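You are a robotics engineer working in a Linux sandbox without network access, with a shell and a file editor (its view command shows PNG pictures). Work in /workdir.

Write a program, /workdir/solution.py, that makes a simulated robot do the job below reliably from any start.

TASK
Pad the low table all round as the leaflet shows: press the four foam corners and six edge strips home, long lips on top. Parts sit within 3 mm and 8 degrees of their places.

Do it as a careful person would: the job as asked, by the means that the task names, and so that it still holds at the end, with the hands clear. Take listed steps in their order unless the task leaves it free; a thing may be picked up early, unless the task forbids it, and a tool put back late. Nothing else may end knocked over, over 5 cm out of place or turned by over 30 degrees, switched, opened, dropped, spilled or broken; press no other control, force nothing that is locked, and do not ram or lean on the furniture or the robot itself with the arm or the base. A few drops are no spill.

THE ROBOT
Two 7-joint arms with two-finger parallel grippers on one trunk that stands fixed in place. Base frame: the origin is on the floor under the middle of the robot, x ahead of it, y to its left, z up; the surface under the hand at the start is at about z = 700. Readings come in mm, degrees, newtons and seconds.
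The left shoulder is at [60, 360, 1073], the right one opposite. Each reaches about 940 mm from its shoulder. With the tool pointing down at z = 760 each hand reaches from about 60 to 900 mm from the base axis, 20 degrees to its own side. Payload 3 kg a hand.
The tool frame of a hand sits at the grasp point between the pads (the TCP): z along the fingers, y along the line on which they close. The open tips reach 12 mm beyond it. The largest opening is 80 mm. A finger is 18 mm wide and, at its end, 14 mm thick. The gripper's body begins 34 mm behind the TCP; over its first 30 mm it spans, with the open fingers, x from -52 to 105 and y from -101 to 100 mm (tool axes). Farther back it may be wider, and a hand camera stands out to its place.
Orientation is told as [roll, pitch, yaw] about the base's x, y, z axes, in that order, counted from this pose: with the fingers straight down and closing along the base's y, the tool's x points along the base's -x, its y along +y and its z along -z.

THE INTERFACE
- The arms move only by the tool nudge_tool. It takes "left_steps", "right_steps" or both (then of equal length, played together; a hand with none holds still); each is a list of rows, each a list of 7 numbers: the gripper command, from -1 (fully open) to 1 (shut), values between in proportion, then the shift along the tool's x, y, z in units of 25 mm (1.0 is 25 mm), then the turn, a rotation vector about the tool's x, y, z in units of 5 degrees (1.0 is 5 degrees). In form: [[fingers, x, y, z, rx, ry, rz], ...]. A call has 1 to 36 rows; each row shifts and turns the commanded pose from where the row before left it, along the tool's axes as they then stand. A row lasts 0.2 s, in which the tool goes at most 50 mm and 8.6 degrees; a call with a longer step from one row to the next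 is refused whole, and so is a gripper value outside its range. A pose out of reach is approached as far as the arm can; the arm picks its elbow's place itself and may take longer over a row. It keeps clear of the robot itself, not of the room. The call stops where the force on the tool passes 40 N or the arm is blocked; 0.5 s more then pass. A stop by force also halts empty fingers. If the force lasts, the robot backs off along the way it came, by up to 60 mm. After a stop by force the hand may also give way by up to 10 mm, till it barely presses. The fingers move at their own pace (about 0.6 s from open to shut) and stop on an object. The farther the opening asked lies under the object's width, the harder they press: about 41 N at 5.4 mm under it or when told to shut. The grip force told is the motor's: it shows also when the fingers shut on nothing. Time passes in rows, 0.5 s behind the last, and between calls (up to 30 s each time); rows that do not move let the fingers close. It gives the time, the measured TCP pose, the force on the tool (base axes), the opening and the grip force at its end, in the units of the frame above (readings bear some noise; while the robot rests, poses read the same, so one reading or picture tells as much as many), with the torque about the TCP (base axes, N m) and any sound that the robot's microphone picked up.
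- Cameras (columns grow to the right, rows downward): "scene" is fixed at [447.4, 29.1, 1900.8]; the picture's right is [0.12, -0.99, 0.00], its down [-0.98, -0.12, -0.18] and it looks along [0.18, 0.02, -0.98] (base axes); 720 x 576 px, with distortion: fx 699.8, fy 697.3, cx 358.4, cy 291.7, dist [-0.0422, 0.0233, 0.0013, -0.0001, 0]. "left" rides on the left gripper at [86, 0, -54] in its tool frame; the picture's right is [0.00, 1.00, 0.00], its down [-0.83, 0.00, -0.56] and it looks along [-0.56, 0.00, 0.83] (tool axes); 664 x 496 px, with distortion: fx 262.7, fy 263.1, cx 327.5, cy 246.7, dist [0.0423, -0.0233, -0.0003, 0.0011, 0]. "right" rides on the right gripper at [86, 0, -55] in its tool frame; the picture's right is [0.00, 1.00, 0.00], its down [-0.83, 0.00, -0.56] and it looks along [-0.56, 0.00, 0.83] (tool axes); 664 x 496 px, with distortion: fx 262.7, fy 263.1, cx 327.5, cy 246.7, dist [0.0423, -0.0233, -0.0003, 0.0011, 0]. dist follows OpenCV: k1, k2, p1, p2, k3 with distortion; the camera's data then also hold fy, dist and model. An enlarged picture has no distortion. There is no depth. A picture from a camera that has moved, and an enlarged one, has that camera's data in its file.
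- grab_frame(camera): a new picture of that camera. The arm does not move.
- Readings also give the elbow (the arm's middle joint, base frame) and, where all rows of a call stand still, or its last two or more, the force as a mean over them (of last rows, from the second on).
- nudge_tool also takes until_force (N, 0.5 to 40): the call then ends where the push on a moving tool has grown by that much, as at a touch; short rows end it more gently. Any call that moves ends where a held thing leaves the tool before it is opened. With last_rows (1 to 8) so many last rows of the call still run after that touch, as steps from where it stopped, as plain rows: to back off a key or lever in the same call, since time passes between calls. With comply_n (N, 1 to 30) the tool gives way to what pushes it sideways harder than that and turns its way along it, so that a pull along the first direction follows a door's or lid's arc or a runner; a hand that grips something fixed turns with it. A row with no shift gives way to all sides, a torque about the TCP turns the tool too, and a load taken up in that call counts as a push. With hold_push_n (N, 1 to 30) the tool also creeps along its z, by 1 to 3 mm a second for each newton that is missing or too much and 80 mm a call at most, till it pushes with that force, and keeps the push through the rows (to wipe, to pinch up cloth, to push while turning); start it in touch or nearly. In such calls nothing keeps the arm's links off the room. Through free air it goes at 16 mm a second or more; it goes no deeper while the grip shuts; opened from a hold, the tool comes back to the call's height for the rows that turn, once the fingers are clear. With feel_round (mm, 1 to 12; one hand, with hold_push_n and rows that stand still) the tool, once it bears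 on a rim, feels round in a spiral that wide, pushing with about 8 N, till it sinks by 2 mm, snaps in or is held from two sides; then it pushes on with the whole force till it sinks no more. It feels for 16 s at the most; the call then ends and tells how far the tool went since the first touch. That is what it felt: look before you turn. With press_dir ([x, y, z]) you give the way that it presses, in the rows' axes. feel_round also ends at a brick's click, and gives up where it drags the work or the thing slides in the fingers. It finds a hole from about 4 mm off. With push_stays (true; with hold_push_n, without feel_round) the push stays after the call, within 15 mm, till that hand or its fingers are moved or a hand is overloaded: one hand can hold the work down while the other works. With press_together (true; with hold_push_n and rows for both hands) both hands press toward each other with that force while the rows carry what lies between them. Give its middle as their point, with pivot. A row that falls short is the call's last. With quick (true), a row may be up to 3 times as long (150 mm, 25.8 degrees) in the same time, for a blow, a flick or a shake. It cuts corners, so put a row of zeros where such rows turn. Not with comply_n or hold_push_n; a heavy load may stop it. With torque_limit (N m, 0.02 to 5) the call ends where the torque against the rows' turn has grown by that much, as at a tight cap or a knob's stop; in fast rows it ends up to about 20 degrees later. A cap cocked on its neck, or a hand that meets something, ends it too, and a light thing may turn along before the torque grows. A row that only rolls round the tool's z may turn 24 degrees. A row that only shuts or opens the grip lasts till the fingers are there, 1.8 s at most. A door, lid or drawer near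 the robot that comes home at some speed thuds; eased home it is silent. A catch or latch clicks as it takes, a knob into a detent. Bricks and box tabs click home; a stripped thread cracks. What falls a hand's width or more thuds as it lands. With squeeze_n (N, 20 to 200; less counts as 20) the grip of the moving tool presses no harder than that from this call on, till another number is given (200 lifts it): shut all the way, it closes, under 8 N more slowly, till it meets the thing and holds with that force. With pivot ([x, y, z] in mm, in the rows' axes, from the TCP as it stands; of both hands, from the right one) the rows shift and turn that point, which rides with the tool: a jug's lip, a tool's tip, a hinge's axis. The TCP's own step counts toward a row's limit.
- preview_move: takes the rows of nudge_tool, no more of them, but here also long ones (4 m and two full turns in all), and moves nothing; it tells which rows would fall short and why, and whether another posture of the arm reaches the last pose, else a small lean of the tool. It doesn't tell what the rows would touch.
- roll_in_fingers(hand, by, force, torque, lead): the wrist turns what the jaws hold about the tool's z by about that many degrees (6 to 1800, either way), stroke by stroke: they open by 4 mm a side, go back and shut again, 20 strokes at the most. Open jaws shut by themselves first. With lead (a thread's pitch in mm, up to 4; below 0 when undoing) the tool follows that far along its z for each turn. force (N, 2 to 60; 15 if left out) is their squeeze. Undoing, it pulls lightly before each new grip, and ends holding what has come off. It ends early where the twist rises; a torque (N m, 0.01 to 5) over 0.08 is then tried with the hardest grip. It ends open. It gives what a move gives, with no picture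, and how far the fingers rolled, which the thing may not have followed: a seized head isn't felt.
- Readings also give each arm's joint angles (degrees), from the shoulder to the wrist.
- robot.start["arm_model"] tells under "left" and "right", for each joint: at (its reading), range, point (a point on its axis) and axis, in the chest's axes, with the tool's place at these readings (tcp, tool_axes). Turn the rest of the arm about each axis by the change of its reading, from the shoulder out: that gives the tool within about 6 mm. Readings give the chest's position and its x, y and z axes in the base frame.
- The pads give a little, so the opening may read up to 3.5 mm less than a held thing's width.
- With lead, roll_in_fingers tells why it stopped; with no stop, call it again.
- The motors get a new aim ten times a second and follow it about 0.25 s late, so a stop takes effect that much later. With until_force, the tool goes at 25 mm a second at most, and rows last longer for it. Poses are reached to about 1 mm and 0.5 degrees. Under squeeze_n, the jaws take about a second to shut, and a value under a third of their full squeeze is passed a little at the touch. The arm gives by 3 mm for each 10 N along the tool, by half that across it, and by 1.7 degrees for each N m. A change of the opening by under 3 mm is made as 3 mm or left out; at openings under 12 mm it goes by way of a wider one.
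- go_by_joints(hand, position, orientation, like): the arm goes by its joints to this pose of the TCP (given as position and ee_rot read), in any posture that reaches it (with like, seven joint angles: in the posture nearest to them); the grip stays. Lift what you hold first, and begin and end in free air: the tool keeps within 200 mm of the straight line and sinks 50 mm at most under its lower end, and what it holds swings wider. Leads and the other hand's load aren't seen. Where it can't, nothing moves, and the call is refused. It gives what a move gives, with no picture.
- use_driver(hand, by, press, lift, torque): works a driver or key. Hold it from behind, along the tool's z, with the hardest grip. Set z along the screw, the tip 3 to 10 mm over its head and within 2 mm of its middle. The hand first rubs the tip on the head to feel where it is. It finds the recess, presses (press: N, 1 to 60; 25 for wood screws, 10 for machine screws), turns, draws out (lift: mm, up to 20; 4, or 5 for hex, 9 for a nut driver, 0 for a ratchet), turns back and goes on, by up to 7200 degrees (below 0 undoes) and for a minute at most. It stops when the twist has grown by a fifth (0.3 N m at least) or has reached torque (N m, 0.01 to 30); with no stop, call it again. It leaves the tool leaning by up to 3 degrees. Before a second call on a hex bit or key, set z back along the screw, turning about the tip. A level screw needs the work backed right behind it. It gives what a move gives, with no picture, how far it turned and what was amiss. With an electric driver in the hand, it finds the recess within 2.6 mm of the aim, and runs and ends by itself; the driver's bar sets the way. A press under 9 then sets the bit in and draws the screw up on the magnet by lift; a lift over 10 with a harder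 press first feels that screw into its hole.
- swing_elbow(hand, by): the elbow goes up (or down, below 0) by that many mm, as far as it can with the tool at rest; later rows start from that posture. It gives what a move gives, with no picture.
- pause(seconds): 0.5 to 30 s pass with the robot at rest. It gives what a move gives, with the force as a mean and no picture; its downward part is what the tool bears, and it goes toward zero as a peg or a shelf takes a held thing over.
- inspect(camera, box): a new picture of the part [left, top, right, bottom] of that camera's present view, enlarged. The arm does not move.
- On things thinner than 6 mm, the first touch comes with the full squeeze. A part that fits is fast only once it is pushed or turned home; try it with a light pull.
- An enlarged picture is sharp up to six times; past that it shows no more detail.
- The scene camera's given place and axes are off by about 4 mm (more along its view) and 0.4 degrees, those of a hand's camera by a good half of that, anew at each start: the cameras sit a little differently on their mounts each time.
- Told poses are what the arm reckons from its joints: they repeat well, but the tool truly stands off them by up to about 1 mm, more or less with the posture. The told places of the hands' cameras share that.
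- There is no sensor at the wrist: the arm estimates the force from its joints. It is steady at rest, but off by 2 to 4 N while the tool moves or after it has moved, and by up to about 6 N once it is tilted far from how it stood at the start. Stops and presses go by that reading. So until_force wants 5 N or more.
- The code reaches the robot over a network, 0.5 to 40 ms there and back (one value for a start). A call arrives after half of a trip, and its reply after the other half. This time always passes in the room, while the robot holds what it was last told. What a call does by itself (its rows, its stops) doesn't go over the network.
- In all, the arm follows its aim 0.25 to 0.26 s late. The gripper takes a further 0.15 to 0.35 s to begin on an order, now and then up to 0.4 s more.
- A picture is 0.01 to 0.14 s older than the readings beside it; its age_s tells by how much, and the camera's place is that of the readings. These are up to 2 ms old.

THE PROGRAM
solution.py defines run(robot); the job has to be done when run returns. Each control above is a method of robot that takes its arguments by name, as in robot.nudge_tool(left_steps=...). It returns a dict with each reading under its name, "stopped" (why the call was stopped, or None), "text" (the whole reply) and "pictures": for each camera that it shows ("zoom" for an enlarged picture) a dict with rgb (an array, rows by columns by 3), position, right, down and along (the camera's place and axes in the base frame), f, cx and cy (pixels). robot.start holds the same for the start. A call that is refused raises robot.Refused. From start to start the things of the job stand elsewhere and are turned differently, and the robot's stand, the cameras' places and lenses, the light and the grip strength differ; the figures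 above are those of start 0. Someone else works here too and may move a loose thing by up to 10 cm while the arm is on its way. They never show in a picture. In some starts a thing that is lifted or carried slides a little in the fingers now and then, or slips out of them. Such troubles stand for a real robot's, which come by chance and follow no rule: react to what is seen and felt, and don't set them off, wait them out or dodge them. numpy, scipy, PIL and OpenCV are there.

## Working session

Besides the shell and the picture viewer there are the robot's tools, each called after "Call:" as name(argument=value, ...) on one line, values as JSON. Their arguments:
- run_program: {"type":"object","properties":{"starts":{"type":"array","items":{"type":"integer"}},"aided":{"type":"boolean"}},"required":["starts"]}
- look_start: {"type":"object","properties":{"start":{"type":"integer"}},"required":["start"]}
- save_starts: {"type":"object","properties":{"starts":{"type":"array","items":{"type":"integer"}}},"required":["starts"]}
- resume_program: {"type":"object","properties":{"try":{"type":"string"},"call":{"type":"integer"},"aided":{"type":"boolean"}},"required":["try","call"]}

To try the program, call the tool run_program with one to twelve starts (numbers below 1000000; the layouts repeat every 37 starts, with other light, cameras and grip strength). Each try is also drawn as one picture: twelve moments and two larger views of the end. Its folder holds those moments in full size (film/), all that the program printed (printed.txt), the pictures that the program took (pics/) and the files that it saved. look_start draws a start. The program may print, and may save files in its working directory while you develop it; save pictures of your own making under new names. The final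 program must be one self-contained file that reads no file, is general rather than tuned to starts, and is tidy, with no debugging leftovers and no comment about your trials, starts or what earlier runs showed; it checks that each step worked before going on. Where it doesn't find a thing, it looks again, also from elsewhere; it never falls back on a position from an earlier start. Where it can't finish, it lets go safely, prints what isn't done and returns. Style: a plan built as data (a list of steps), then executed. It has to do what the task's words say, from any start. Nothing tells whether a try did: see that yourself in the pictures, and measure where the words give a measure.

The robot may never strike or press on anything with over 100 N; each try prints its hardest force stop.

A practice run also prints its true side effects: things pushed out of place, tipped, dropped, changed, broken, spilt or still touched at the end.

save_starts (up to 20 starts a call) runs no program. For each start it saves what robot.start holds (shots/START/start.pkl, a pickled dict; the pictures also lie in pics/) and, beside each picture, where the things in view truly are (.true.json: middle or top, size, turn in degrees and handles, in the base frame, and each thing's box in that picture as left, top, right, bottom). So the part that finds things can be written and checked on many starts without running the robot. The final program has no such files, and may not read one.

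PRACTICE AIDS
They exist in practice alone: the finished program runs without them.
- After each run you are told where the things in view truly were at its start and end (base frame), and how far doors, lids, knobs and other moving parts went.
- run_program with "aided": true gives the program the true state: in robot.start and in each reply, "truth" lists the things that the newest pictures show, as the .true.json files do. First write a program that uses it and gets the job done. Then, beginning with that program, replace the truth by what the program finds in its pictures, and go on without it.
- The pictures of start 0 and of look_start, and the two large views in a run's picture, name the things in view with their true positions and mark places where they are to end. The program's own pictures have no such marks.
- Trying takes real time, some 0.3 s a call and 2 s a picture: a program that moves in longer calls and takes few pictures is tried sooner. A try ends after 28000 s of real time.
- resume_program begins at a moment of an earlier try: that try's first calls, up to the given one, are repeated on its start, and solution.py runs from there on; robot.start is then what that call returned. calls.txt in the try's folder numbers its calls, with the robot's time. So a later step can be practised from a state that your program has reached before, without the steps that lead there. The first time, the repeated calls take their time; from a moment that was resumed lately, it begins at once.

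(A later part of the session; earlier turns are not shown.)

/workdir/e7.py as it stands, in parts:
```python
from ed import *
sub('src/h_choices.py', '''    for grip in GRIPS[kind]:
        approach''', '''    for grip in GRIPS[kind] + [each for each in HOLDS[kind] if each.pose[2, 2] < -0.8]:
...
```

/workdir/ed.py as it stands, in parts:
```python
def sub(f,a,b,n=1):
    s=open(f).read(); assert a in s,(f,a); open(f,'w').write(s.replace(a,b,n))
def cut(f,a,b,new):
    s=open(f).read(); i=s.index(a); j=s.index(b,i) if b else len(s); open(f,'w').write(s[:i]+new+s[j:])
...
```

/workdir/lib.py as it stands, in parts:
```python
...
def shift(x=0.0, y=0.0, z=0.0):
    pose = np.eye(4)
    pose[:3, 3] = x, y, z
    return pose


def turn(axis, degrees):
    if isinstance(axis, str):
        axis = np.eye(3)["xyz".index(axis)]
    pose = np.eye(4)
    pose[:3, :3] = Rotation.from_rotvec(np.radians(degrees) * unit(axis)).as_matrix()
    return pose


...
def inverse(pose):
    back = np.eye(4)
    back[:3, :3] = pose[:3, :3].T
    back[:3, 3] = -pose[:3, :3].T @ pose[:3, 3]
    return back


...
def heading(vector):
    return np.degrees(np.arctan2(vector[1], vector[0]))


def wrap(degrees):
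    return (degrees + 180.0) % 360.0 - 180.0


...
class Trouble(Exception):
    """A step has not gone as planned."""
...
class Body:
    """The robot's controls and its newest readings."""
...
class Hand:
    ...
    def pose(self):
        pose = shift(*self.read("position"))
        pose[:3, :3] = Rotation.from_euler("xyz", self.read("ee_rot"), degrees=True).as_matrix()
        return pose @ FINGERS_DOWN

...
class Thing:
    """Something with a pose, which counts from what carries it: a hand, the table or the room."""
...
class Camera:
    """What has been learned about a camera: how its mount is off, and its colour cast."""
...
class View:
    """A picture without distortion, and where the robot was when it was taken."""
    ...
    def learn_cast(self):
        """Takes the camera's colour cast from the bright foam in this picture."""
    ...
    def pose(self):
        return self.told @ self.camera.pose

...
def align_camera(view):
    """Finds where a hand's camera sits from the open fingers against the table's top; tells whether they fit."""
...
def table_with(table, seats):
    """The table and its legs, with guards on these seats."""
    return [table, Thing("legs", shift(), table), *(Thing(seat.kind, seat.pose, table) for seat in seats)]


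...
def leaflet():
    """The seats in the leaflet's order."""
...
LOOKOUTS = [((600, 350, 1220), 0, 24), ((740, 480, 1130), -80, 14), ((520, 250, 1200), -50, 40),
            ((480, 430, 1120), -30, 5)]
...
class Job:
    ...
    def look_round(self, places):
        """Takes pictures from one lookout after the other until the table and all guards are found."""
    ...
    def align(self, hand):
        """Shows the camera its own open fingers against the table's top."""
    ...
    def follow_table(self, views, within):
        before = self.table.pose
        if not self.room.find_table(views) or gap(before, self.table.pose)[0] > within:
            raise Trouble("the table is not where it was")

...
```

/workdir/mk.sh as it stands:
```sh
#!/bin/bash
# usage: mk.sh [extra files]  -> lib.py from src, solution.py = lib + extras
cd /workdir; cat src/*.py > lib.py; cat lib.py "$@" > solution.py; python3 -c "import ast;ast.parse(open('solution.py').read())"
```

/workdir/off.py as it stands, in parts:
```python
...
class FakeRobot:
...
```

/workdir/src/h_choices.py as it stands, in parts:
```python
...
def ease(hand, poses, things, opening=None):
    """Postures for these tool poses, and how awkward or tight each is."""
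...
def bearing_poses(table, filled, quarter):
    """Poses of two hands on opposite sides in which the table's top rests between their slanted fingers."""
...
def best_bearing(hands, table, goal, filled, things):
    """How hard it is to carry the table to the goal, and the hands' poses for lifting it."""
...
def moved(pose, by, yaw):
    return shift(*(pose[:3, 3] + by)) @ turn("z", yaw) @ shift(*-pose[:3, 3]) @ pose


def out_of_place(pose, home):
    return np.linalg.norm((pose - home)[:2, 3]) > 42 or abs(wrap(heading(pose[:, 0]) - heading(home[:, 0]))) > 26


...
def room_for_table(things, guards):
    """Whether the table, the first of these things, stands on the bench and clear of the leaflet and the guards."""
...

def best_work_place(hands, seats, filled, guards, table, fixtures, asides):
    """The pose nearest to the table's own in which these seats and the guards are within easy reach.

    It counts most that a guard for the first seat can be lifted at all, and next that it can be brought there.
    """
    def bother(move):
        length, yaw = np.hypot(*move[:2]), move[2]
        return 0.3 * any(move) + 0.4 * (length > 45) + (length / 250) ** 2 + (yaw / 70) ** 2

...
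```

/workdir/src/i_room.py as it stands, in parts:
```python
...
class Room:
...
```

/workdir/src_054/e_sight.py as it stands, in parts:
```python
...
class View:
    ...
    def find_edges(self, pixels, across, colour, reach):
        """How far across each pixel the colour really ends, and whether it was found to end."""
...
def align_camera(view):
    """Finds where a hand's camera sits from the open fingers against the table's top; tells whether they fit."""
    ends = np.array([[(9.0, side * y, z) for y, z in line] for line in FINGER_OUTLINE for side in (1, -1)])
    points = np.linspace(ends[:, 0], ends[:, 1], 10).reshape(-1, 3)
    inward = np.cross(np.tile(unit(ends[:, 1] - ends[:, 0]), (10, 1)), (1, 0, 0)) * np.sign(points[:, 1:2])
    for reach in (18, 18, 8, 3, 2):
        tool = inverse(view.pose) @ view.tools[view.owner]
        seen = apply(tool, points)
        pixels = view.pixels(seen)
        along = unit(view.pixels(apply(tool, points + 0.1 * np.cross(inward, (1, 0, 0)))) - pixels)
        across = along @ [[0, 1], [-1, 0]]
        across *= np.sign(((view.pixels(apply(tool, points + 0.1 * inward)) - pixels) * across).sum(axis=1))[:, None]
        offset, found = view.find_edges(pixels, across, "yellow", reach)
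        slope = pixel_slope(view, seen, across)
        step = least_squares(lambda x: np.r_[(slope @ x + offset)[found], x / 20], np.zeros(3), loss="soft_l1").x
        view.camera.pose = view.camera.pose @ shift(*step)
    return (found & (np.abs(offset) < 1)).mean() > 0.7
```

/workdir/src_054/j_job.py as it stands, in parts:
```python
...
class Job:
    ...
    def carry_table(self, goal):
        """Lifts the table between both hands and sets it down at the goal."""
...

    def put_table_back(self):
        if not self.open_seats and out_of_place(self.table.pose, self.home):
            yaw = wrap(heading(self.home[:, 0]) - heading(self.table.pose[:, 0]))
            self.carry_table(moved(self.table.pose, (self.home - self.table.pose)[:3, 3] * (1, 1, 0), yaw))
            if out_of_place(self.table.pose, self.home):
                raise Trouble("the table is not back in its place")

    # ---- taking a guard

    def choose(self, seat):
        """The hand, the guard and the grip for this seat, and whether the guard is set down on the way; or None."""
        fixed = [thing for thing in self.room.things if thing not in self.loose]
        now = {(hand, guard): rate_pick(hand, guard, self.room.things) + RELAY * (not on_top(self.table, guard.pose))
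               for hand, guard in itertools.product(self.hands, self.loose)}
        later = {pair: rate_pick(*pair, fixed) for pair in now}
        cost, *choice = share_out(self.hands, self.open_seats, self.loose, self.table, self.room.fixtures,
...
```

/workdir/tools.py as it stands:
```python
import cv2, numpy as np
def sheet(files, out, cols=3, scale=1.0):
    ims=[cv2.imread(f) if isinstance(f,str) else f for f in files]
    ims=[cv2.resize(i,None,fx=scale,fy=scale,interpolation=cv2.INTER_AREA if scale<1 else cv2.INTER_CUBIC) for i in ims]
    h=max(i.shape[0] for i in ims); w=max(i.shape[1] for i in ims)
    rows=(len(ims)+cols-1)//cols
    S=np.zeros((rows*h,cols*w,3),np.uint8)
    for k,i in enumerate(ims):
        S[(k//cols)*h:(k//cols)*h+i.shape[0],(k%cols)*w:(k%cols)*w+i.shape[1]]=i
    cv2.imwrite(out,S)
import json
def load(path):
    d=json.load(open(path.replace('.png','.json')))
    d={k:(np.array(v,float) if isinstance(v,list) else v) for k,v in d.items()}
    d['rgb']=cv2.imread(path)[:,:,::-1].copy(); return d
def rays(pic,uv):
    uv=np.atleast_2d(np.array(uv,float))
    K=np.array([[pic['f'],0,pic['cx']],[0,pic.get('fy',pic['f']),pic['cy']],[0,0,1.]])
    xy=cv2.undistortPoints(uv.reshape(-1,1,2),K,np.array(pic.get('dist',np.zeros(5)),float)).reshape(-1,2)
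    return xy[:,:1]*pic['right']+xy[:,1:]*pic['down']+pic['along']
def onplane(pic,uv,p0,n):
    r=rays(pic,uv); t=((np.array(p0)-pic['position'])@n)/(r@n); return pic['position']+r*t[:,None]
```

View /workdir/o312.png

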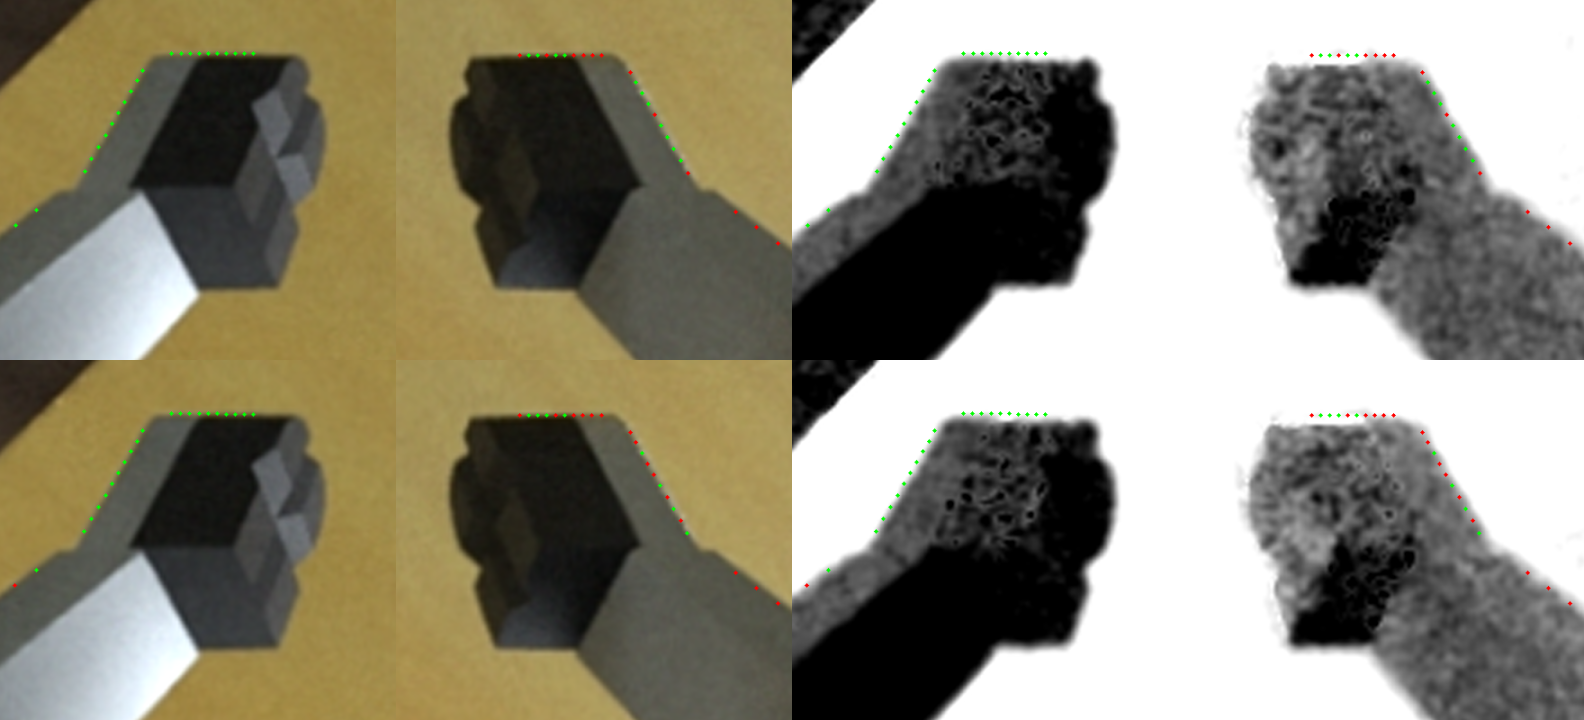

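```bash
cd /workdir && cat > t81.py <<'E'
from off import *
import sys, os
np.set_printoptions(precision=2, suppress=True, linewidth=220)
start = pickle.load(open('shots/312/start.pkl','rb'))
b = Body(FakeRobot(start)); H = {h.name: h for h in b.hands}
rows = []
for run in sorted(glob.glob('runs/05[034]_start*')):
    fs = sorted(glob.glob(run + '/pics/*.png'))[3:]
    for name in ('left', 'right'):
        mine = [f for f in fs if name in f][:3]; hand = H[name]
        low = [f for f in mine if load(f)['position'][2] < 1080]
        if not low: continue
        mount = inverse(hand.pose) @ View(start['pictures'][name], Camera(), b.hands, hand).told
        p0 = load(f'{run}/pics/000_{name}.png')
        res = []
        for power in (1, 2, 3, 4):
            cam = Camera(); View(load(mine[0]), cam, b.hands, hand).learn_cast()
            view = View(load(low[0]), cam, b.hands, hand); view.tools[hand] = view.told @ inverse(mount)
            view.colours['yellow'] = view.colours['yellow'] ** power
            s = []; fe = view.find_edges
            view.find_edges = lambda *a: s.append(fe(*a)) or s[-1]
            align_camera(view); o, f = s[-1]
            res.append(((f & (abs(o) < 1)).mean(), cam.pose[:3, 3]))
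        rows.append([r[0] for r in res] + [np.abs(r[1] - res[0][1]).max() for r in res[1:]])
        if min(rows[-1][:4]) < 0.88: print(run, name, np.array(rows[-1]))
rows = np.array(rows); print(len(rows), 'min', rows.min(0), 'mean', rows.mean(0), 'max', rows.max(0))
E
cat > t82.py <<'E'
from off import *
np.set_printoptions(precision=2, suppress=True, linewidth=220)
start = pickle.load(open('shots/321/start.pkl','rb'))
b = Body(FakeRobot(start)); seats = leaflet()
home = shift(661, 76, 855) @ turn('z', 150); now = shift(500, -35, 846) @ turn('y', -4) @ turn('z', 114)
import inspect; print(inspect.getsource(Room.keep_off_leaflet))
def goal_from(p, k=1):
    yaw = wrap(heading(home[:, 0]) - heading(p[:, 0]))
    return moved(p, k * (home - p)[:3, 3] * (1, 1, 0), k * yaw)
for k in (1, .9, .75, .6, .5, .35, .25):
    mid = goal_from(now, k)
    print(k, round(best_bearing(b.hands, now, mid, seats, [])[0], 2), round(best_bearing(b.hands, mid, goal_from(mid), seats, [])[0], 2), out_of_place(mid, home))
E
python3 t82.py & python3 t81.py; wait
```

```text
    def keep_off_leaflet(self):
        """The leaflet leans back from just behind the guards, between their two groups."""
        x, y, z = np.array([guard.pose[:3, 3] for guard in self.guards]).T
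        self.fixtures = [Thing("leaflet", shift(x.max() + 80, (y.min() + y.max()) / 2, np.median(z) - FOAM / 2))]

1 inf 0.02 False
0.9 inf 0.12 False
0.75 inf 0.33 True
0.6 inf 0.59 True
0.5 inf 0.75 True
0.35 inf 0.98 True
0.25 inf inf True
runs/050_start101 left [0.87 1.   1.   1.   0.06 0.05 0.05]
runs/050_start101 right [0.65 0.93 0.92 0.92 0.05 0.05 0.05]
runs/050_start106 right [0.78 0.93 0.93 0.93 0.02 0.02 0.02]
runs/050_start107 left [0.87 0.98 0.98 0.98 0.05 0.05 0.05]
runs/050_start108 left [0.78 0.78 0.77 0.77 0.02 0.03 0.03]
runs/050_start25 left [0.83 0.95 0.95 0.95 0.02 0.02 0.02]
runs/050_start25 right [0.78 0.97 0.97 0.97 0.01 0.01 0.01]
runs/054_start303 left [0.72 0.9  0.9  0.88 0.25 0.25 0.25]
runs/054_start303 right [0.82 0.98 0.98 0.98 0.03 0.03 0.03]
runs/054_start306 left [0.85 0.95 0.95 0.95 0.05 0.05 0.05]
runs/054_start306 right [0.8  1.   1.   1.   0.04 0.05 0.04]
runs/054_start309 left [0.85 0.9  0.9  0.88 0.07 0.07 0.06]
runs/054_start309 right [0.78 0.8  0.8  0.8  0.01 0.01 0.01]
runs/054_start312 left [0.68 0.98 1.   1.   0.09 0.09 0.09]
runs/054_start318 right [0.8  0.78 0.78 0.78 0.02 0.02 0.02]
runs/054_start330 right [0.82 0.9  0.9  0.9  0.11 0.11 0.12]
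runs/054_start333 left [0.68 0.93 0.93 0.93 0.25 0.29 0.29]
71 min [0.65 0.78 0.77 0.77 0.   0.   0.  ] mean [0.91 0.95 0.95 0.95 0.03 0.03 0.03] max [1.   1.   1.   1.   0.25 0.29 0.29]
```

```bash
cd /workdir && python3 - <<'E'
from ed import *
sub('src/e_sight.py', """    for reach in (18, 18, 8, 3, 2):
        tool = inverse(view.pose)""", """    view.colours["backdrop"] = view.colours["yellow"] ** 2  # the fingers may take on some of the top's colour
    for reach in (18, 18, 8, 3, 2):
        tool = inverse(view.pose)""")
sub('src/e_sight.py', """view.find_edges(pixels, across, "yellow", reach)""", """view.find_edges(pixels, across, "backdrop", reach)""")
E
./mk.sh; cat > t82.py <<'E'
from off import *
np.set_printoptions(precision=2, suppress=True, linewidth=220)
start = pickle.load(open('shots/321/start.pkl','rb'))
b = Body(FakeRobot(start)); seats = leaflet()
home = shift(661, 76, 855) @ turn('z', 150); now = shift(500, -35, 846) @ turn('y', -4) @ turn('z', 114)
for name, table in (('now', now), ('home', home)):
  for filled in (seats, []):
    for q in range(4):
        if (table @ turn("z", 90 * q))[1, 0] > 0.2:
            for hand, pose in zip(b.hands, bearing_poses(table, filled, q)):
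                j, c = ease(hand, [pose], [])
                print(name, len(filled), q, round((table @ turn("z", 90 * q))[1, 0], 2), hand.name, pose[:3, 3], c, hand.arm.reach(pose)[1], np.degrees(hand.arm.reach(pose)[0][0]))
E
python3 t82.py; sed -n 40,136p src/b_arms.py; grep -n "def room_for_arm" -A16 src/*.py | cut -d- -f3-
```

```text
now 10 0 0.91 left [415.32 158.04 824.83] [0.78] [0.78] [ -6.71  17.84  18.77 161.52 -40.93 -21.81 -15.38]
now 10 0 0.91 right [ 586.8  -228.04  836.82] [0.] [0.] [   9.38   23.55    0.22  124.52   37.33   40.93 -135.72]
now 10 3 0.41 left [629.61  22.37 839.81] [0.] [0.] [  26.4    43.35    0.08   87.77   19.41   63.06 -140.91]
now 10 3 0.41 right [372.51 -92.37 821.83] [inf] [inf] [ 56.35  18.26  -2.93 163.27  29.78 -29.5   -0.18]
now 0 0 0.91 left [419.93 147.08 828.96] [0.7] [0.7] [ -6.06  17.56  19.68 160.21 -41.51 -20.52 -13.12]
now 0 0 0.91 right [ 581.67 -217.08  840.27] [0.] [0.] [  10.68   22.7     0.21  125.36   37.8    40.52 -134.88]
now 0 3 0.41 left [618.41  17.49 842.84] [0.] [0.] [  27.23   41.7     0.09   90.25   19.81   62.06 -140.56]
now 0 3 0.41 right [383.18 -87.49 826.39] [inf] [inf] [ 55.91  17.77  -3.1  161.62  31.12 -27.65  -2.4 ]
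home 10 0 0.5 left [478.   181.66 839.78] [0.51] [0.51] [ 16.16  14.05   1.66 158.13 -16.22 -17.32   4.24]
home 10 0 0.5 right [844.   -29.66 839.78] [inf] [inf] [  15.11   71.9     8.2    36.25    8.88   87.25 -131.78]
home 10 3 0.87 left [731.53 198.16 839.78] [0.] [0.] [   8.16   46.96    0.12   82.28   26.01   63.1  -126.19]
home 10 3 0.87 right [590.47 -46.16 839.78] [0.] [0.] [ 29.64  28.27   3.98 122.18  52.65  11.67 -77.45]
home 0 0 0.5 left [488.39 175.66 843.58] [0.42] [0.42] [ 15.5   14.23   2.52 156.2  -17.03 -15.56   5.22]
home 0 0 0.5 right [833.61 -23.66 843.58] [inf] [inf] [  15.73   71.66    8.1    36.25    9.3    87.44 -131.27]
home 0 3 0.87 left [725.53 187.77 843.58] [0.] [0.] [   9.1    45.76    0.12   83.89   26.36   62.41 -125.66]
home 0 3 0.87 right [596.47 -35.77 843.58] [0.] [0.] [ 30.24  28.9    3.63 120.65  49.61  12.21 -74.03]
                        beads((0, 0, -125), (0, 0, -255), 52)])


class Arm:
    """Kinematics and a bead model of one arm; the methods take many postures at once."""

    def __init__(self, start, name):
        model = start["arm_model"][name]
        chest = shift(*start["chest position"])
        chest[:3, :3] = np.array(start["chest axes"]).T
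        self.side = 1 if name == "left" else -1
        self.zero = np.radians(model["at"])
        self.low, self.high = np.radians(model["range"]).T
        self.points = apply(chest, model["point"])
        self.axes = unit(np.array(model["axis"]) @ chest[:3, :3].T)
        self.tool = shift(*model["tcp"])
        self.tool[:3, :3] = Rotation.from_matrix(np.array(model["tool_axes"]).T).as_matrix()
        self.tool = chest @ self.tool
        self.links, self.beads = self.make_beads()

    def make_beads(self):
        shoulder, _, upper, elbow, wrist, _, _ = self.points
        forearm = unit(self.axes[4] * np.sign(self.axes[4] @ (wrist - elbow)))
        inward = -self.side * self.axes[5]
        flange = apply(self.tool, (0, 0, -207))
        grip = turn("z", 45 * self.side)
        handle = beads(apply(grip, (40, 0, -125)), apply(grip, (75, 0, -125)), 30)
        hand = np.vstack([HAND_BEADS, handle])
        groups = [(2, beads(shoulder, upper, 68)),
                  (3, beads(elbow - 50 * self.axes[3], elbow + 50 * self.axes[3], 66)),
                  (4, beads(wrist - 340 * forearm, wrist - 210 * forearm, 62)),
                  (4, beads(wrist - 190 * forearm + 45 * inward, wrist - 60 * forearm + 88 * inward, 40)),
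                  (4, beads(wrist + 75 * inward, wrist + 10 * inward, 56)),
                  (5, beads(wrist, flange, 56)),
                  (6, np.c_[apply(self.tool, hand[:, :3]), hand[:, 3]])]
        return np.concatenate([[link] * len(group) for link, group in groups]), np.vstack([g for _, g in groups])

    def frames(self, joints):
        """How each link has moved from the model's posture."""
        turned = np.atleast_2d(joints) - self.zero
        steps = np.zeros(turned.shape + (4, 4))
        rotations = Rotation.from_rotvec((turned[..., None] * self.axes).reshape(-1, 3)).as_matrix()
        steps[..., :3, :3] = rotations.reshape(turned.shape + (3, 3))
        steps[..., :3, 3] = self.points - np.einsum("njab,jb->nja", steps[..., :3, :3], self.points)
        steps[..., 3, 3] = 1
        for joint in range(1, 7):
            steps[:, joint] = steps[:, joint - 1] @ steps[:, joint]
        return steps

    def spheres(self, joints):
        frames = self.frames(joints)[:, self.links]
        return np.einsum("nbij,bj->nbi", frames[..., :3, :3], self.beads[:, :3]) + frames[..., :3, 3]

    def solve(self, poses, joints, rounds=25, elbow_up=1.0):
        """Postures near the given ones for these tool poses, and whether they get there."""
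        poses = np.asarray(poses).reshape(-1, 4, 4)
        joints = np.array(np.broadcast_to(joints, (len(poses), 7)))
        for _ in range(rounds):
            frames = self.frames(joints)
            tools = frames[:, 6] @ self.tool
            spin = Rotation.from_matrix(poses[:, :3, :3] @ tools[:, :3, :3].transpose(0, 2, 1)).as_rotvec()
            error = np.c_[(poses[:, :3, 3] - tools[:, :3, 3]) / 300, spin]
            axes = np.einsum("njab,jb->nja", frames[..., :3, :3], self.axes)
            points = np.einsum("njab,jb->nja", frames[..., :3, :3], self.points) + frames[..., :3, 3]
            columns = np.concatenate([np.cross(axes, tools[:, None, :3, 3] - points) / 300, axes], axis=2)
            jacobian = columns.transpose(0, 2, 1)
            back = columns @ np.linalg.inv(jacobian @ columns + 1e-3 * np.eye(6))
            pull = 0.2 * self.comfort(joints, elbow_up)
            step = pull + np.einsum("nij,nj->ni", back, error - np.einsum("nij,nj->ni", jacobian, pull))
            step /= np.maximum(1, np.abs(step).max(axis=1, keepdims=True) / 0.4)
            joints = np.clip(joints + step, self.low, self.high)
        return joints, np.linalg.norm(error, axis=1) < 0.008

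    def reach(self, poses):
        """Postures for these tool poses, and how awkward each is: 0 at ease, 1 at a limit, inf out of reach."""
        poses = np.asarray(poses).reshape(-1, 4, 4)
        joints = np.tile(np.radians([0, 30, 0, 105, 0, 45, -45.0]), (len(poses), 1))
        way = poses[:, :3, 3] - self.points[0]
        joints[:, 0] = np.arctan2(way[:, 1], way[:, 0]) * self.axes[0, 2]
        frames = self.frames(joints)[:, 6]
        spin = poses[:, :3, :3] @ (frames @ self.tool)[:, :3, :3].transpose(0, 2, 1)
        joints[:, 6] += np.einsum("ni,ni->n", Rotation.from_matrix(spin).as_rotvec(), frames[:, :3, :3] @ self.axes[6])
        joints, there = self.solve(poses, np.clip(joints, self.low, self.high))
        stretch = (80 - np.degrees(joints[:, 3])) / 45
        strain = np.maximum.reduce([stretch, (35 - self.slack(joints)) / 27, np.zeros(len(poses))]) ** 2
        return joints, np.where(there & (strain <= 1), strain, np.inf)

    def comfort(self, joints, elbow_up):
        """The way in which the arm would like its joints to go: elbow up, away from the stops."""
        margin = np.radians(15)
        pull = np.maximum(self.low + margin - joints, 0) - np.maximum(joints - self.high + margin, 0)
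        pull[:, 2] -= elbow_up * joints[:, 2]
        return 2 * pull

    def slack(self, joints):
        """The least room that any joint has left, in degrees."""
        return np.degrees(np.minimum(joints - self.low, self.high - joints).min(axis=-1))
src/f_routes.py:23:def room_for_arm(arm, poses, joints, things):
    """The least distance of the gripper's body and of the arm's links from the things."""
    links = arm.beads[:, 3] > 45
    return np.minimum(room_for(spread_over(poses, HAND_SHELL), things),
                      room_for(arm.spheres(joints)[:, links], things, arm.beads[links, 3]))


def room_between(arm, joints, other, other_joints):
    """The least distance between two arms, for each pair of their postures."""
    theirs = other.spheres(other_joints)
    radii = arm.beads[:, 3, None] + np.tile(other.beads[:, 3], len(theirs))
    return np.array([(cdist(mine, theirs.reshape(-1, 3)) - radii).min(axis=0).reshape(len(theirs), -1).min(axis=1)
                     for mine in arm.spheres(joints)])


def swing(start, goal, long_way):
    """Poses from start to goal, turning about the upright either way round."""
```

```bash
cd /workdir && python3 - <<'E'
from ed import *
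sub('src/h_choices.py', '''def best_work_place(''', '''def way_home(hands, table, home, filled, fixtures):
    """Where to carry the table next: home, or else a stop from which the hands can take it on with a new hold."""
    def effort(start, end):
        return best_bearing(hands, start, end, filled, fixtures)[0]

    by, yaw = (home - table)[:3, 3] * (1, 1, 0), wrap(heading(home[:, 0]) - heading(table[:, 0]))
    goal = moved(table, by, yaw)
    if np.isfinite(effort(table, goal)):
        return goal
    stops = [moved(table, along * by + (away, 0, 0), round_about * yaw)
             for along, round_about, away in itertools.product((1, 0.7, 0.4, 0), (1, 0.7, 0.4, 0), (0, -30, 30))]
    stops = [stop for stop in stops if room_for_table(table_with(Thing("table", stop), []) + fixtures, [])]
    return min(stops, default=goal, key=lambda stop: effort(table, stop) + out_of_place(stop, home) + min(effort(stop, goal), 9))


def best_work_place(''')
cut('src/j_job.py', '    def put_table_back(self):', '    # ---- taking a guard', '''    def put_table_back(self):
        for _ in range(3):
            if self.open_seats or not out_of_place(self.table.pose, self.home):
                return
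            self.carry_table(way_home(self.hands, self.table.pose, self.home, self.filled, self.room.fixtures))
        raise Trouble("the table is not back in its place")

''')
E
grep -n "def put_table_back" -A12 src/j_job.py; cat ed.py | head -20; grep -n "def table_with" -A6 src/*.py; ./mk.sh; cat t73.py | head -30; sed -n 44,60p off.py
```

```text
219:    def put_table_back(self):
220-        for _ in range(3):
221-            if self.open_seats or not out_of_place(self.table.pose, self.home):
222-                return
223-            self.carry_table(way_home(self.hands, self.table.pose, self.home, self.filled, self.room.fixtures))
224-        raise Trouble("the table is not back in its place")
225-
226-    # ---- taking a guard
227-
228-    def choose(self, seat):
229-        """The hand, the guard and the grip for this seat, and whether the guard is set down on the way; or None."""
230-        fixed = [thing for thing in self.room.things if thing not in self.loose]
231-        now = {(hand, guard): rate_pick(hand, guard, self.room.things) + RELAY * (not on_top(self.table, guard.pose))
def sub(f,a,b,n=1):
    s=open(f).read(); assert a in s,(f,a); open(f,'w').write(s.replace(a,b,n))
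def cut(f,a,b,new):
    s=open(f).read(); i=s.index(a); j=s.index(b,i) if b else len(s); open(f,'w').write(s[:i]+new+s[j:])
A,B,C,D,E,EE,F,G,H,I,J=['src/'+n+'.py' for n in 'a_geometry b_arms c_body d_things e_sight ee_search f_routes g_grips h_choices i_room j_job'.split()]
src/g_grips.py:143:def table_with(table, seats):
src/g_grips.py-144-    """The table and its legs, with guards on these seats."""
src/g_grips.py-145-    return [table, Thing("legs", shift(), table), *(Thing(seat.kind, seat.pose, table) for seat in seats)]
src/g_grips.py-146-
src/g_grips.py-147-
src/g_grips.py-148-def blocks_behind(kind, place, things):
src/g_grips.py-149-    """Ways to set the fingers just behind the edge, or astride the corner, at a guard's place on the table."""
from off import *
import sys,time
exec(open('t62.py').read().split('rng=')[0].split('import sys,time')[1])
for s in map(int,sys.argv[1:]):
    try: t0=time.time(); job=setup(s)
    except Exception as e: print(s,'skip',repr(e)[:60]); continue
    tb=job.table; xs=sorted(round(se.at(tb,OUTSIDE[se.kind])[0,3]) for se in job.seats)[:3]
    out=[]
    for dx in (0,25,50):
        there=Thing('table',shift(dx)@tb.pose)
        out.append(round(max(min(rate_seat(h,se,there,job.room.fixtures).min() for h in job.hands) for se in job.seats),1))
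    print(s,'home',job.home[:2,3].round(),round(heading(job.home[:,0])),job.moves,'nearest',xs,'worst seat at +0,+25,+50',[float(o) for o in out],round(time.time()-t0),flush=True)
class Rec:
    """rebuilds the room at the looks of a run"""
    def __init__(s, run):
        s.run=run; s.R={r['n']:r for r in pickle.load(open(f'{run}/rec.pkl','rb'))}
        s.b=Body(FakeRobot(next(iter(s.R.values()))['reading'])); s.room=Room(s.b); s.H={h.name:h for h in s.b.hands}
        s.F=dict(zip(s.R,sorted([f for f in glob.glob(f'{run}/pics/*.png') if 'zoom' not in f and not f.split('/')[-1].startswith('000')],key=lambda f:int(f.split('/')[-1].split('_')[0]))[-len(s.R):]))
    def view(s,n):
        r=s.R[n]; s.b.reading=r['reading']; h=s.H[r['hand']]
        for k,(p,c) in r['cams'].items(): s.room.cameras[s.H[k]].pose,s.room.cameras[s.H[k]].cast=p,c
        v=View(load(s.F[n]),s.room.cameras[h],s.b.hands,h); v.n=n; return v
    def at(s,n):
        v=s.view(n); T=s.R[n]['things']; room=s.room
        room.table=Thing('table',T[0][1]) if T else None
        room.guards=[Thing(k,p,{'table':room.table,**s.H}.get(c),w and (Grip(*(w+(w[1]+14,))[:3],0) if isinstance(w,tuple) else Grip(inverse(p),w,0))) for k,p,c,w in T[2:] if k!='leaflet']; room.fixtures=[Thing(k,p) for k,p,c,w in T[2:] if k=='leaflet']
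        return v
    def guard(s,p): return min(s.room.guards,key=lambda g:np.linalg.norm(g.place[:len(p),3]-p))
    def held(s): return [g for g in s.room.guards if isinstance(g.carrier,Hand)][0]
```

```bash
cd /workdir && sed -n 38,43p off.py; cat > t83.py <<'E'
from off import *
import sys, time
rng = np.random.default_rng(int(sys.argv[1])); seats = leaflet(); n = dict(none=0, direct=0, staged=0, fail=0)
def home_of(s):
    T = {}
    for f in glob.glob(f'shots/{s}/pics/*.true.json'):
        for t in json.load(open(f))['things']: T[(t['name'], tuple(t['centre']))] = t
    T = list(T.values()); tt = [t for t in T if t['name'] == 'low table'][0]
    g = np.array([t['centre'] for t in T if 'foam' in t['name']])
    st = np.array([t['centre'] for t in T if 'strip' in t['name']])
    return shift(*tt['centre'][:2], 848) @ turn('z', tt['yaw']), g
for s in list(range(int(sys.argv[1]), 37, 2)) + [321]:
    try:
        b = Body(FakeRobot(pickle.load(open(f'shots/{s}/start.pkl', 'rb')))); home, g = home_of(s)
    except Exception as e: continue
    if g[:, 1].max() - g[:, 1].min() < 600: continue
    fx = [Thing('leaflet', shift(g[:, 0].max() + 80, (g[:, 1].max() + g[:, 1].min()) / 2, 711))]
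    for trial in range(8):
        now = home; legs = 0
        for _ in range(30):
            m = moved(now, (rng.choice([0, -35, -65, -95, -125, -155, 45]), rng.choice([0, 0, 0, -45, 45, -100, 100, -170, 170]), 0), rng.choice([0, 12, -12, 23, -23]))
            if room_for_table(table_with(Thing('table', m), []) + fx, []) and np.isfinite(best_bearing(b.hands, now, m, [], fx)[0]):
                now = m; legs += 1
                if legs == 2: break
        now = moved(now, (*rng.normal(0, 6, 2), 0), rng.normal(0, 2)); p = now; k = 0
        if s == 321 and trial == 0: p = now = shift(500, -35, 846) @ turn('y', -4) @ turn('z', 114)
        t0 = time.time()
        while out_of_place(p, home) and k < 4:
            q = way_home(b.hands, p, home, seats, fx); k += 1
            if not np.isfinite(best_bearing(b.hands, p, q, seats, fx)[0]): k = 9
            p = q
        r = 'none' if k == 0 else 'direct' if k == 1 else 'staged' if k < 4 else 'fail'; n[r] += 1
        if r == 'fail' or s == 321 and trial == 0: print(s, r, k, 'home', home[:2, 3], round(heading(home[:, 0])), 'now', now[:2, 3].round(), round(heading(now[:, 0])), 'liftable', best_bearing(b.hands, now, now, seats, fx)[0], round(time.time() - t0), flush=True)
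print(n)
E
(timeout 500 python3 t83.py 0 > o1.txt 2>&1 & timeout 500 python3 t83.py 1 > o2.txt 2>&1; wait); cat o1.txt o2.txt | cut -c1-170 | head -50
```

```text
        for t in json.load(open(f))['things']: T[(t['name'],tuple(t['centre']))]=t
    T=list(T.values()); tt=near(T,'table',[600,0])
    st=np.array([t['centre'] for t in T if 'strip' in t['name']]); x0=st[:,0].min(); yl=st[:,1].max()
    G=[Thing('strip',shift(x0+72*k,y,732)) for k in range(3) for y in (yl,yl-670)]
    G+=[Thing('corner',shift(x0-94,yl+dy,732)@turn('z',135)) for dy in (-60,34,-621,-719)]
    return Thing('table',true_table(tt)),G,Body(FakeRobot(pickle.load(open(f'shots/{s}/start.pkl','rb'))))
321 direct 1 home [661.  76.] 150 now [500. -35.] 114 liftable 0.7778531822115342 1
{'none': 12, 'direct': 147, 'staged': 1, 'fail': 0}
321 direct 1 home [661.  76.] 150 now [500. -35.] 114 liftable 0.7778531822115342 1
{'none': 11, 'direct': 138, 'staged': 3, 'fail': 0}
```

```bash
cd /workdir && tail -2 runs/054_start321/calls.txt; cat > x20.py <<'E'


import pickle
def run(robot):
    robot.start['arm_model'] = MODEL
    job = Job(robot); room = job.room
    room.table = Thing('table', shift(500, -35, 846) @ turn('y', -4) @ turn('z', 114))
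    job.filled = {s: Thing(s.kind, s.pose, room.table) for s in job.seats}
    room.guards = list(job.filled.values())
    room.fixtures = [Thing('leaflet', shift(935, 80, 711))]
    job.home = shift(661, 76, 855) @ turn('z', 150)
    views = next(job.look_round(LOOKOUTS))
    for v in views: v.learn_cast()
    job.follow_table(views, 60)
    views = views + [job.align(h) for h in job.hands]
    job.follow_table(views, 20)
    print('table', room.table.pose[:3, 3], heading(room.table.pose[:, 0]))
    for step in (job.put_table_back, job.look_over, job.withdraw):
        try: step()
        except Trouble as t: print('trouble', t)
        print('table', room.table.pose[:3, 3], heading(room.table.pose[:, 0]))
E
python3 - <<'E'
import pickle, numpy as np
m = pickle.load(open('/workdir/shots/321/start.pkl','rb'))['arm_model']
def plain(x):
    if isinstance(x, np.ndarray): return x.tolist()
    if isinstance(x, dict): return {k: plain(v) for k, v in x.items()}
    if isinstance(x, (list, tuple)): return [plain(v) for v in x]
    return x.item() if isinstance(x, np.generic) else x
open('/workdir/x20.py','a').write(f'MODEL = {plain(m)!r}\n')
E
./mk.sh x20.py
```

```text
794 1021.6 s nudge_tool
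795 1024.9 s nudge_tool
```

Call:
resume_program(try="054_start321", call=795)

```text
start 321: the program ran to its end; ended at 1109 s after 35 calls; force stops 0; side effects: none; picture: runs/056_start321/film.png
truly, at the start (base frame, mm): low table middle [661.0, 76.0, 788.0], turned 150.0 degrees; foam corner piece middle [618.0, 355.0, 732.0], turned 41.0 degrees; foam corner piece middle [617.0, -206.0, 732.0], turned 44.0 degrees; foam corner piece middle [617.0, -304.0, 732.0], turned 47.0 degrees; foam corner piece middle [616.0, 449.0, 732.0], turned 50.0 degrees; foam edge strip middle [711.0, 415.0, 732.0], turned -88.0 degrees; foam edge strip middle [711.0, -255.0, 732.0], turned -93.0 degrees; foam edge strip middle [783.0, 415.0, 732.0], turned -91.0 degrees; foam edge strip middle [783.0, -255.0, 732.0], turned -88.0 degrees; foam edge strip middle [855.0, 415.0, 732.0], turned -93.0 degrees; foam edge strip middle [855.0, -255.0, 732.0], turned -91.0 degrees; sponge middle [572.0, -435.0, 716.0]
truly, at the end (base frame, mm): low table middle [636.0, 80.0, 788.0], turned 129.0 degrees; foam corner piece middle [608.0, 289.0, 855.0], turned 174.0 degrees; foam corner piece middle [663.0, -130.0, 855.0], turned -6.0 degrees; foam corner piece middle [834.0, 8.0, 855.0], turned 84.0 degrees; foam corner piece middle [437.0, 151.0, 855.0], turned -96.0 degrees; foam edge strip middle [517.0, 228.0, 855.0], turned -141.0 degrees; foam edge strip middle [587.0, -50.0, 855.0], turned -51.0 degrees; foam edge strip middle [773.0, 100.0, 855.0], turned 129.0 degrees; foam edge strip middle [498.0, 60.0, 855.0], turned -51.0 degrees; foam edge strip middle [684.0, 209.0, 855.0], turned 129.0 degrees; foam edge strip middle [755.0,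 -68.0, 855.0], turned 39.0 degrees; spare corner guard middle [609.0, -539.0, 719.0], turned -134.0 degrees; sponge middle [572.0, -435.0, 716.0]; guard tray middle [655.0, -595.0, 717.0], turned -90.0 degrees; spare corner guard middle [702.0, -653.0, 719.0], turned 44.0 degrees; spray bottle middle [840.0, -645.0, 835.0], turned 80.0 degrees
truly, parts that move: spray bottle trigger turns from 0 (shut) to 20 (open) degrees: -0 at the start, -0 to -0 on the way, -0 at the end
table [499.89931964 -34.21470027 848.07883047] 113.96469253641224
table [635.55495665  80.90235227 854.50241867] 128.79559830445388
table [635.34707761  82.41642671 858.07152473] 129.13076853217447
table [635.34707761  82.41642671 858.07152473] 129.13076853217447
```

```bash
cd /workdir && ./mk.sh && cmp solution.py lib.py && echo plain && awk 'length>130' solution.py | wc -l; grep -c "MODEL\|pickle\|truth" solution.py; diff final_054.py solution.py; rm -rf src_057; cp -r src src_057; cp solution.py final_057.py
```

```text
plain
0
0
713a714
>     view.colours["backdrop"] = view.colours["yellow"] ** 2  # the fingers may take on some of the top's colour
721c722
<         offset, found = view.find_edges(pixels, across, "yellow", reach)
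---
>         offset, found = view.find_edges(pixels, across, "backdrop", reach)
1356a1358,1372
> def way_home(hands, table, home, filled, fixtures):
>     """Where to carry the table next: home, or else a stop from which the hands can take it on with a new hold."""
>     def effort(start, end):
>         return best_bearing(hands, start, end, filled, fixtures)[0]
> 
>     by, yaw = (home - table)[:3, 3] * (1, 1, 0), wrap(heading(home[:, 0]) - heading(table[:, 0]))
>     goal = moved(table, by, yaw)
>     if np.isfinite(effort(table, goal)):
>         return goal
>     stops = [moved(table, along * by + (away, 0, 0), round_about * yaw)
>              for along, round_about, away in itertools.product((1, 0.7, 0.4, 0), (1, 0.7, 0.4, 0), (0, -30, 30))]
>     stops = [stop for stop in stops if room_for_table(table_with(Thing("table", stop), []) + fixtures, [])]
>     return min(stops, default=goal, key=lambda stop: effort(table, stop) + out_of_place(stop, home) + min(effort(stop, goal), 9))
> 
> 
1720,1724c1736,1740
<         if not self.open_seats and out_of_place(self.table.pose, self.home):
<             yaw = wrap(heading(self.home[:, 0]) - heading(self.table.pose[:, 0]))
<             self.carry_table(moved(self.table.pose, (self.home - self.table.pose)[:3, 3] * (1, 1, 0), yaw))
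<             if out_of_place(self.table.pose, self.home):
<                 raise Trouble("the table is not back in its place")
---
>         for _ in range(3):
>             if self.open_seats or not out_of_place(self.table.pose, self.home):
>                 return
>             self.carry_table(way_home(self.hands, self.table.pose, self.home, self.filled, self.room.fixtures))
>         raise Trouble("the table is not back in its place")
```

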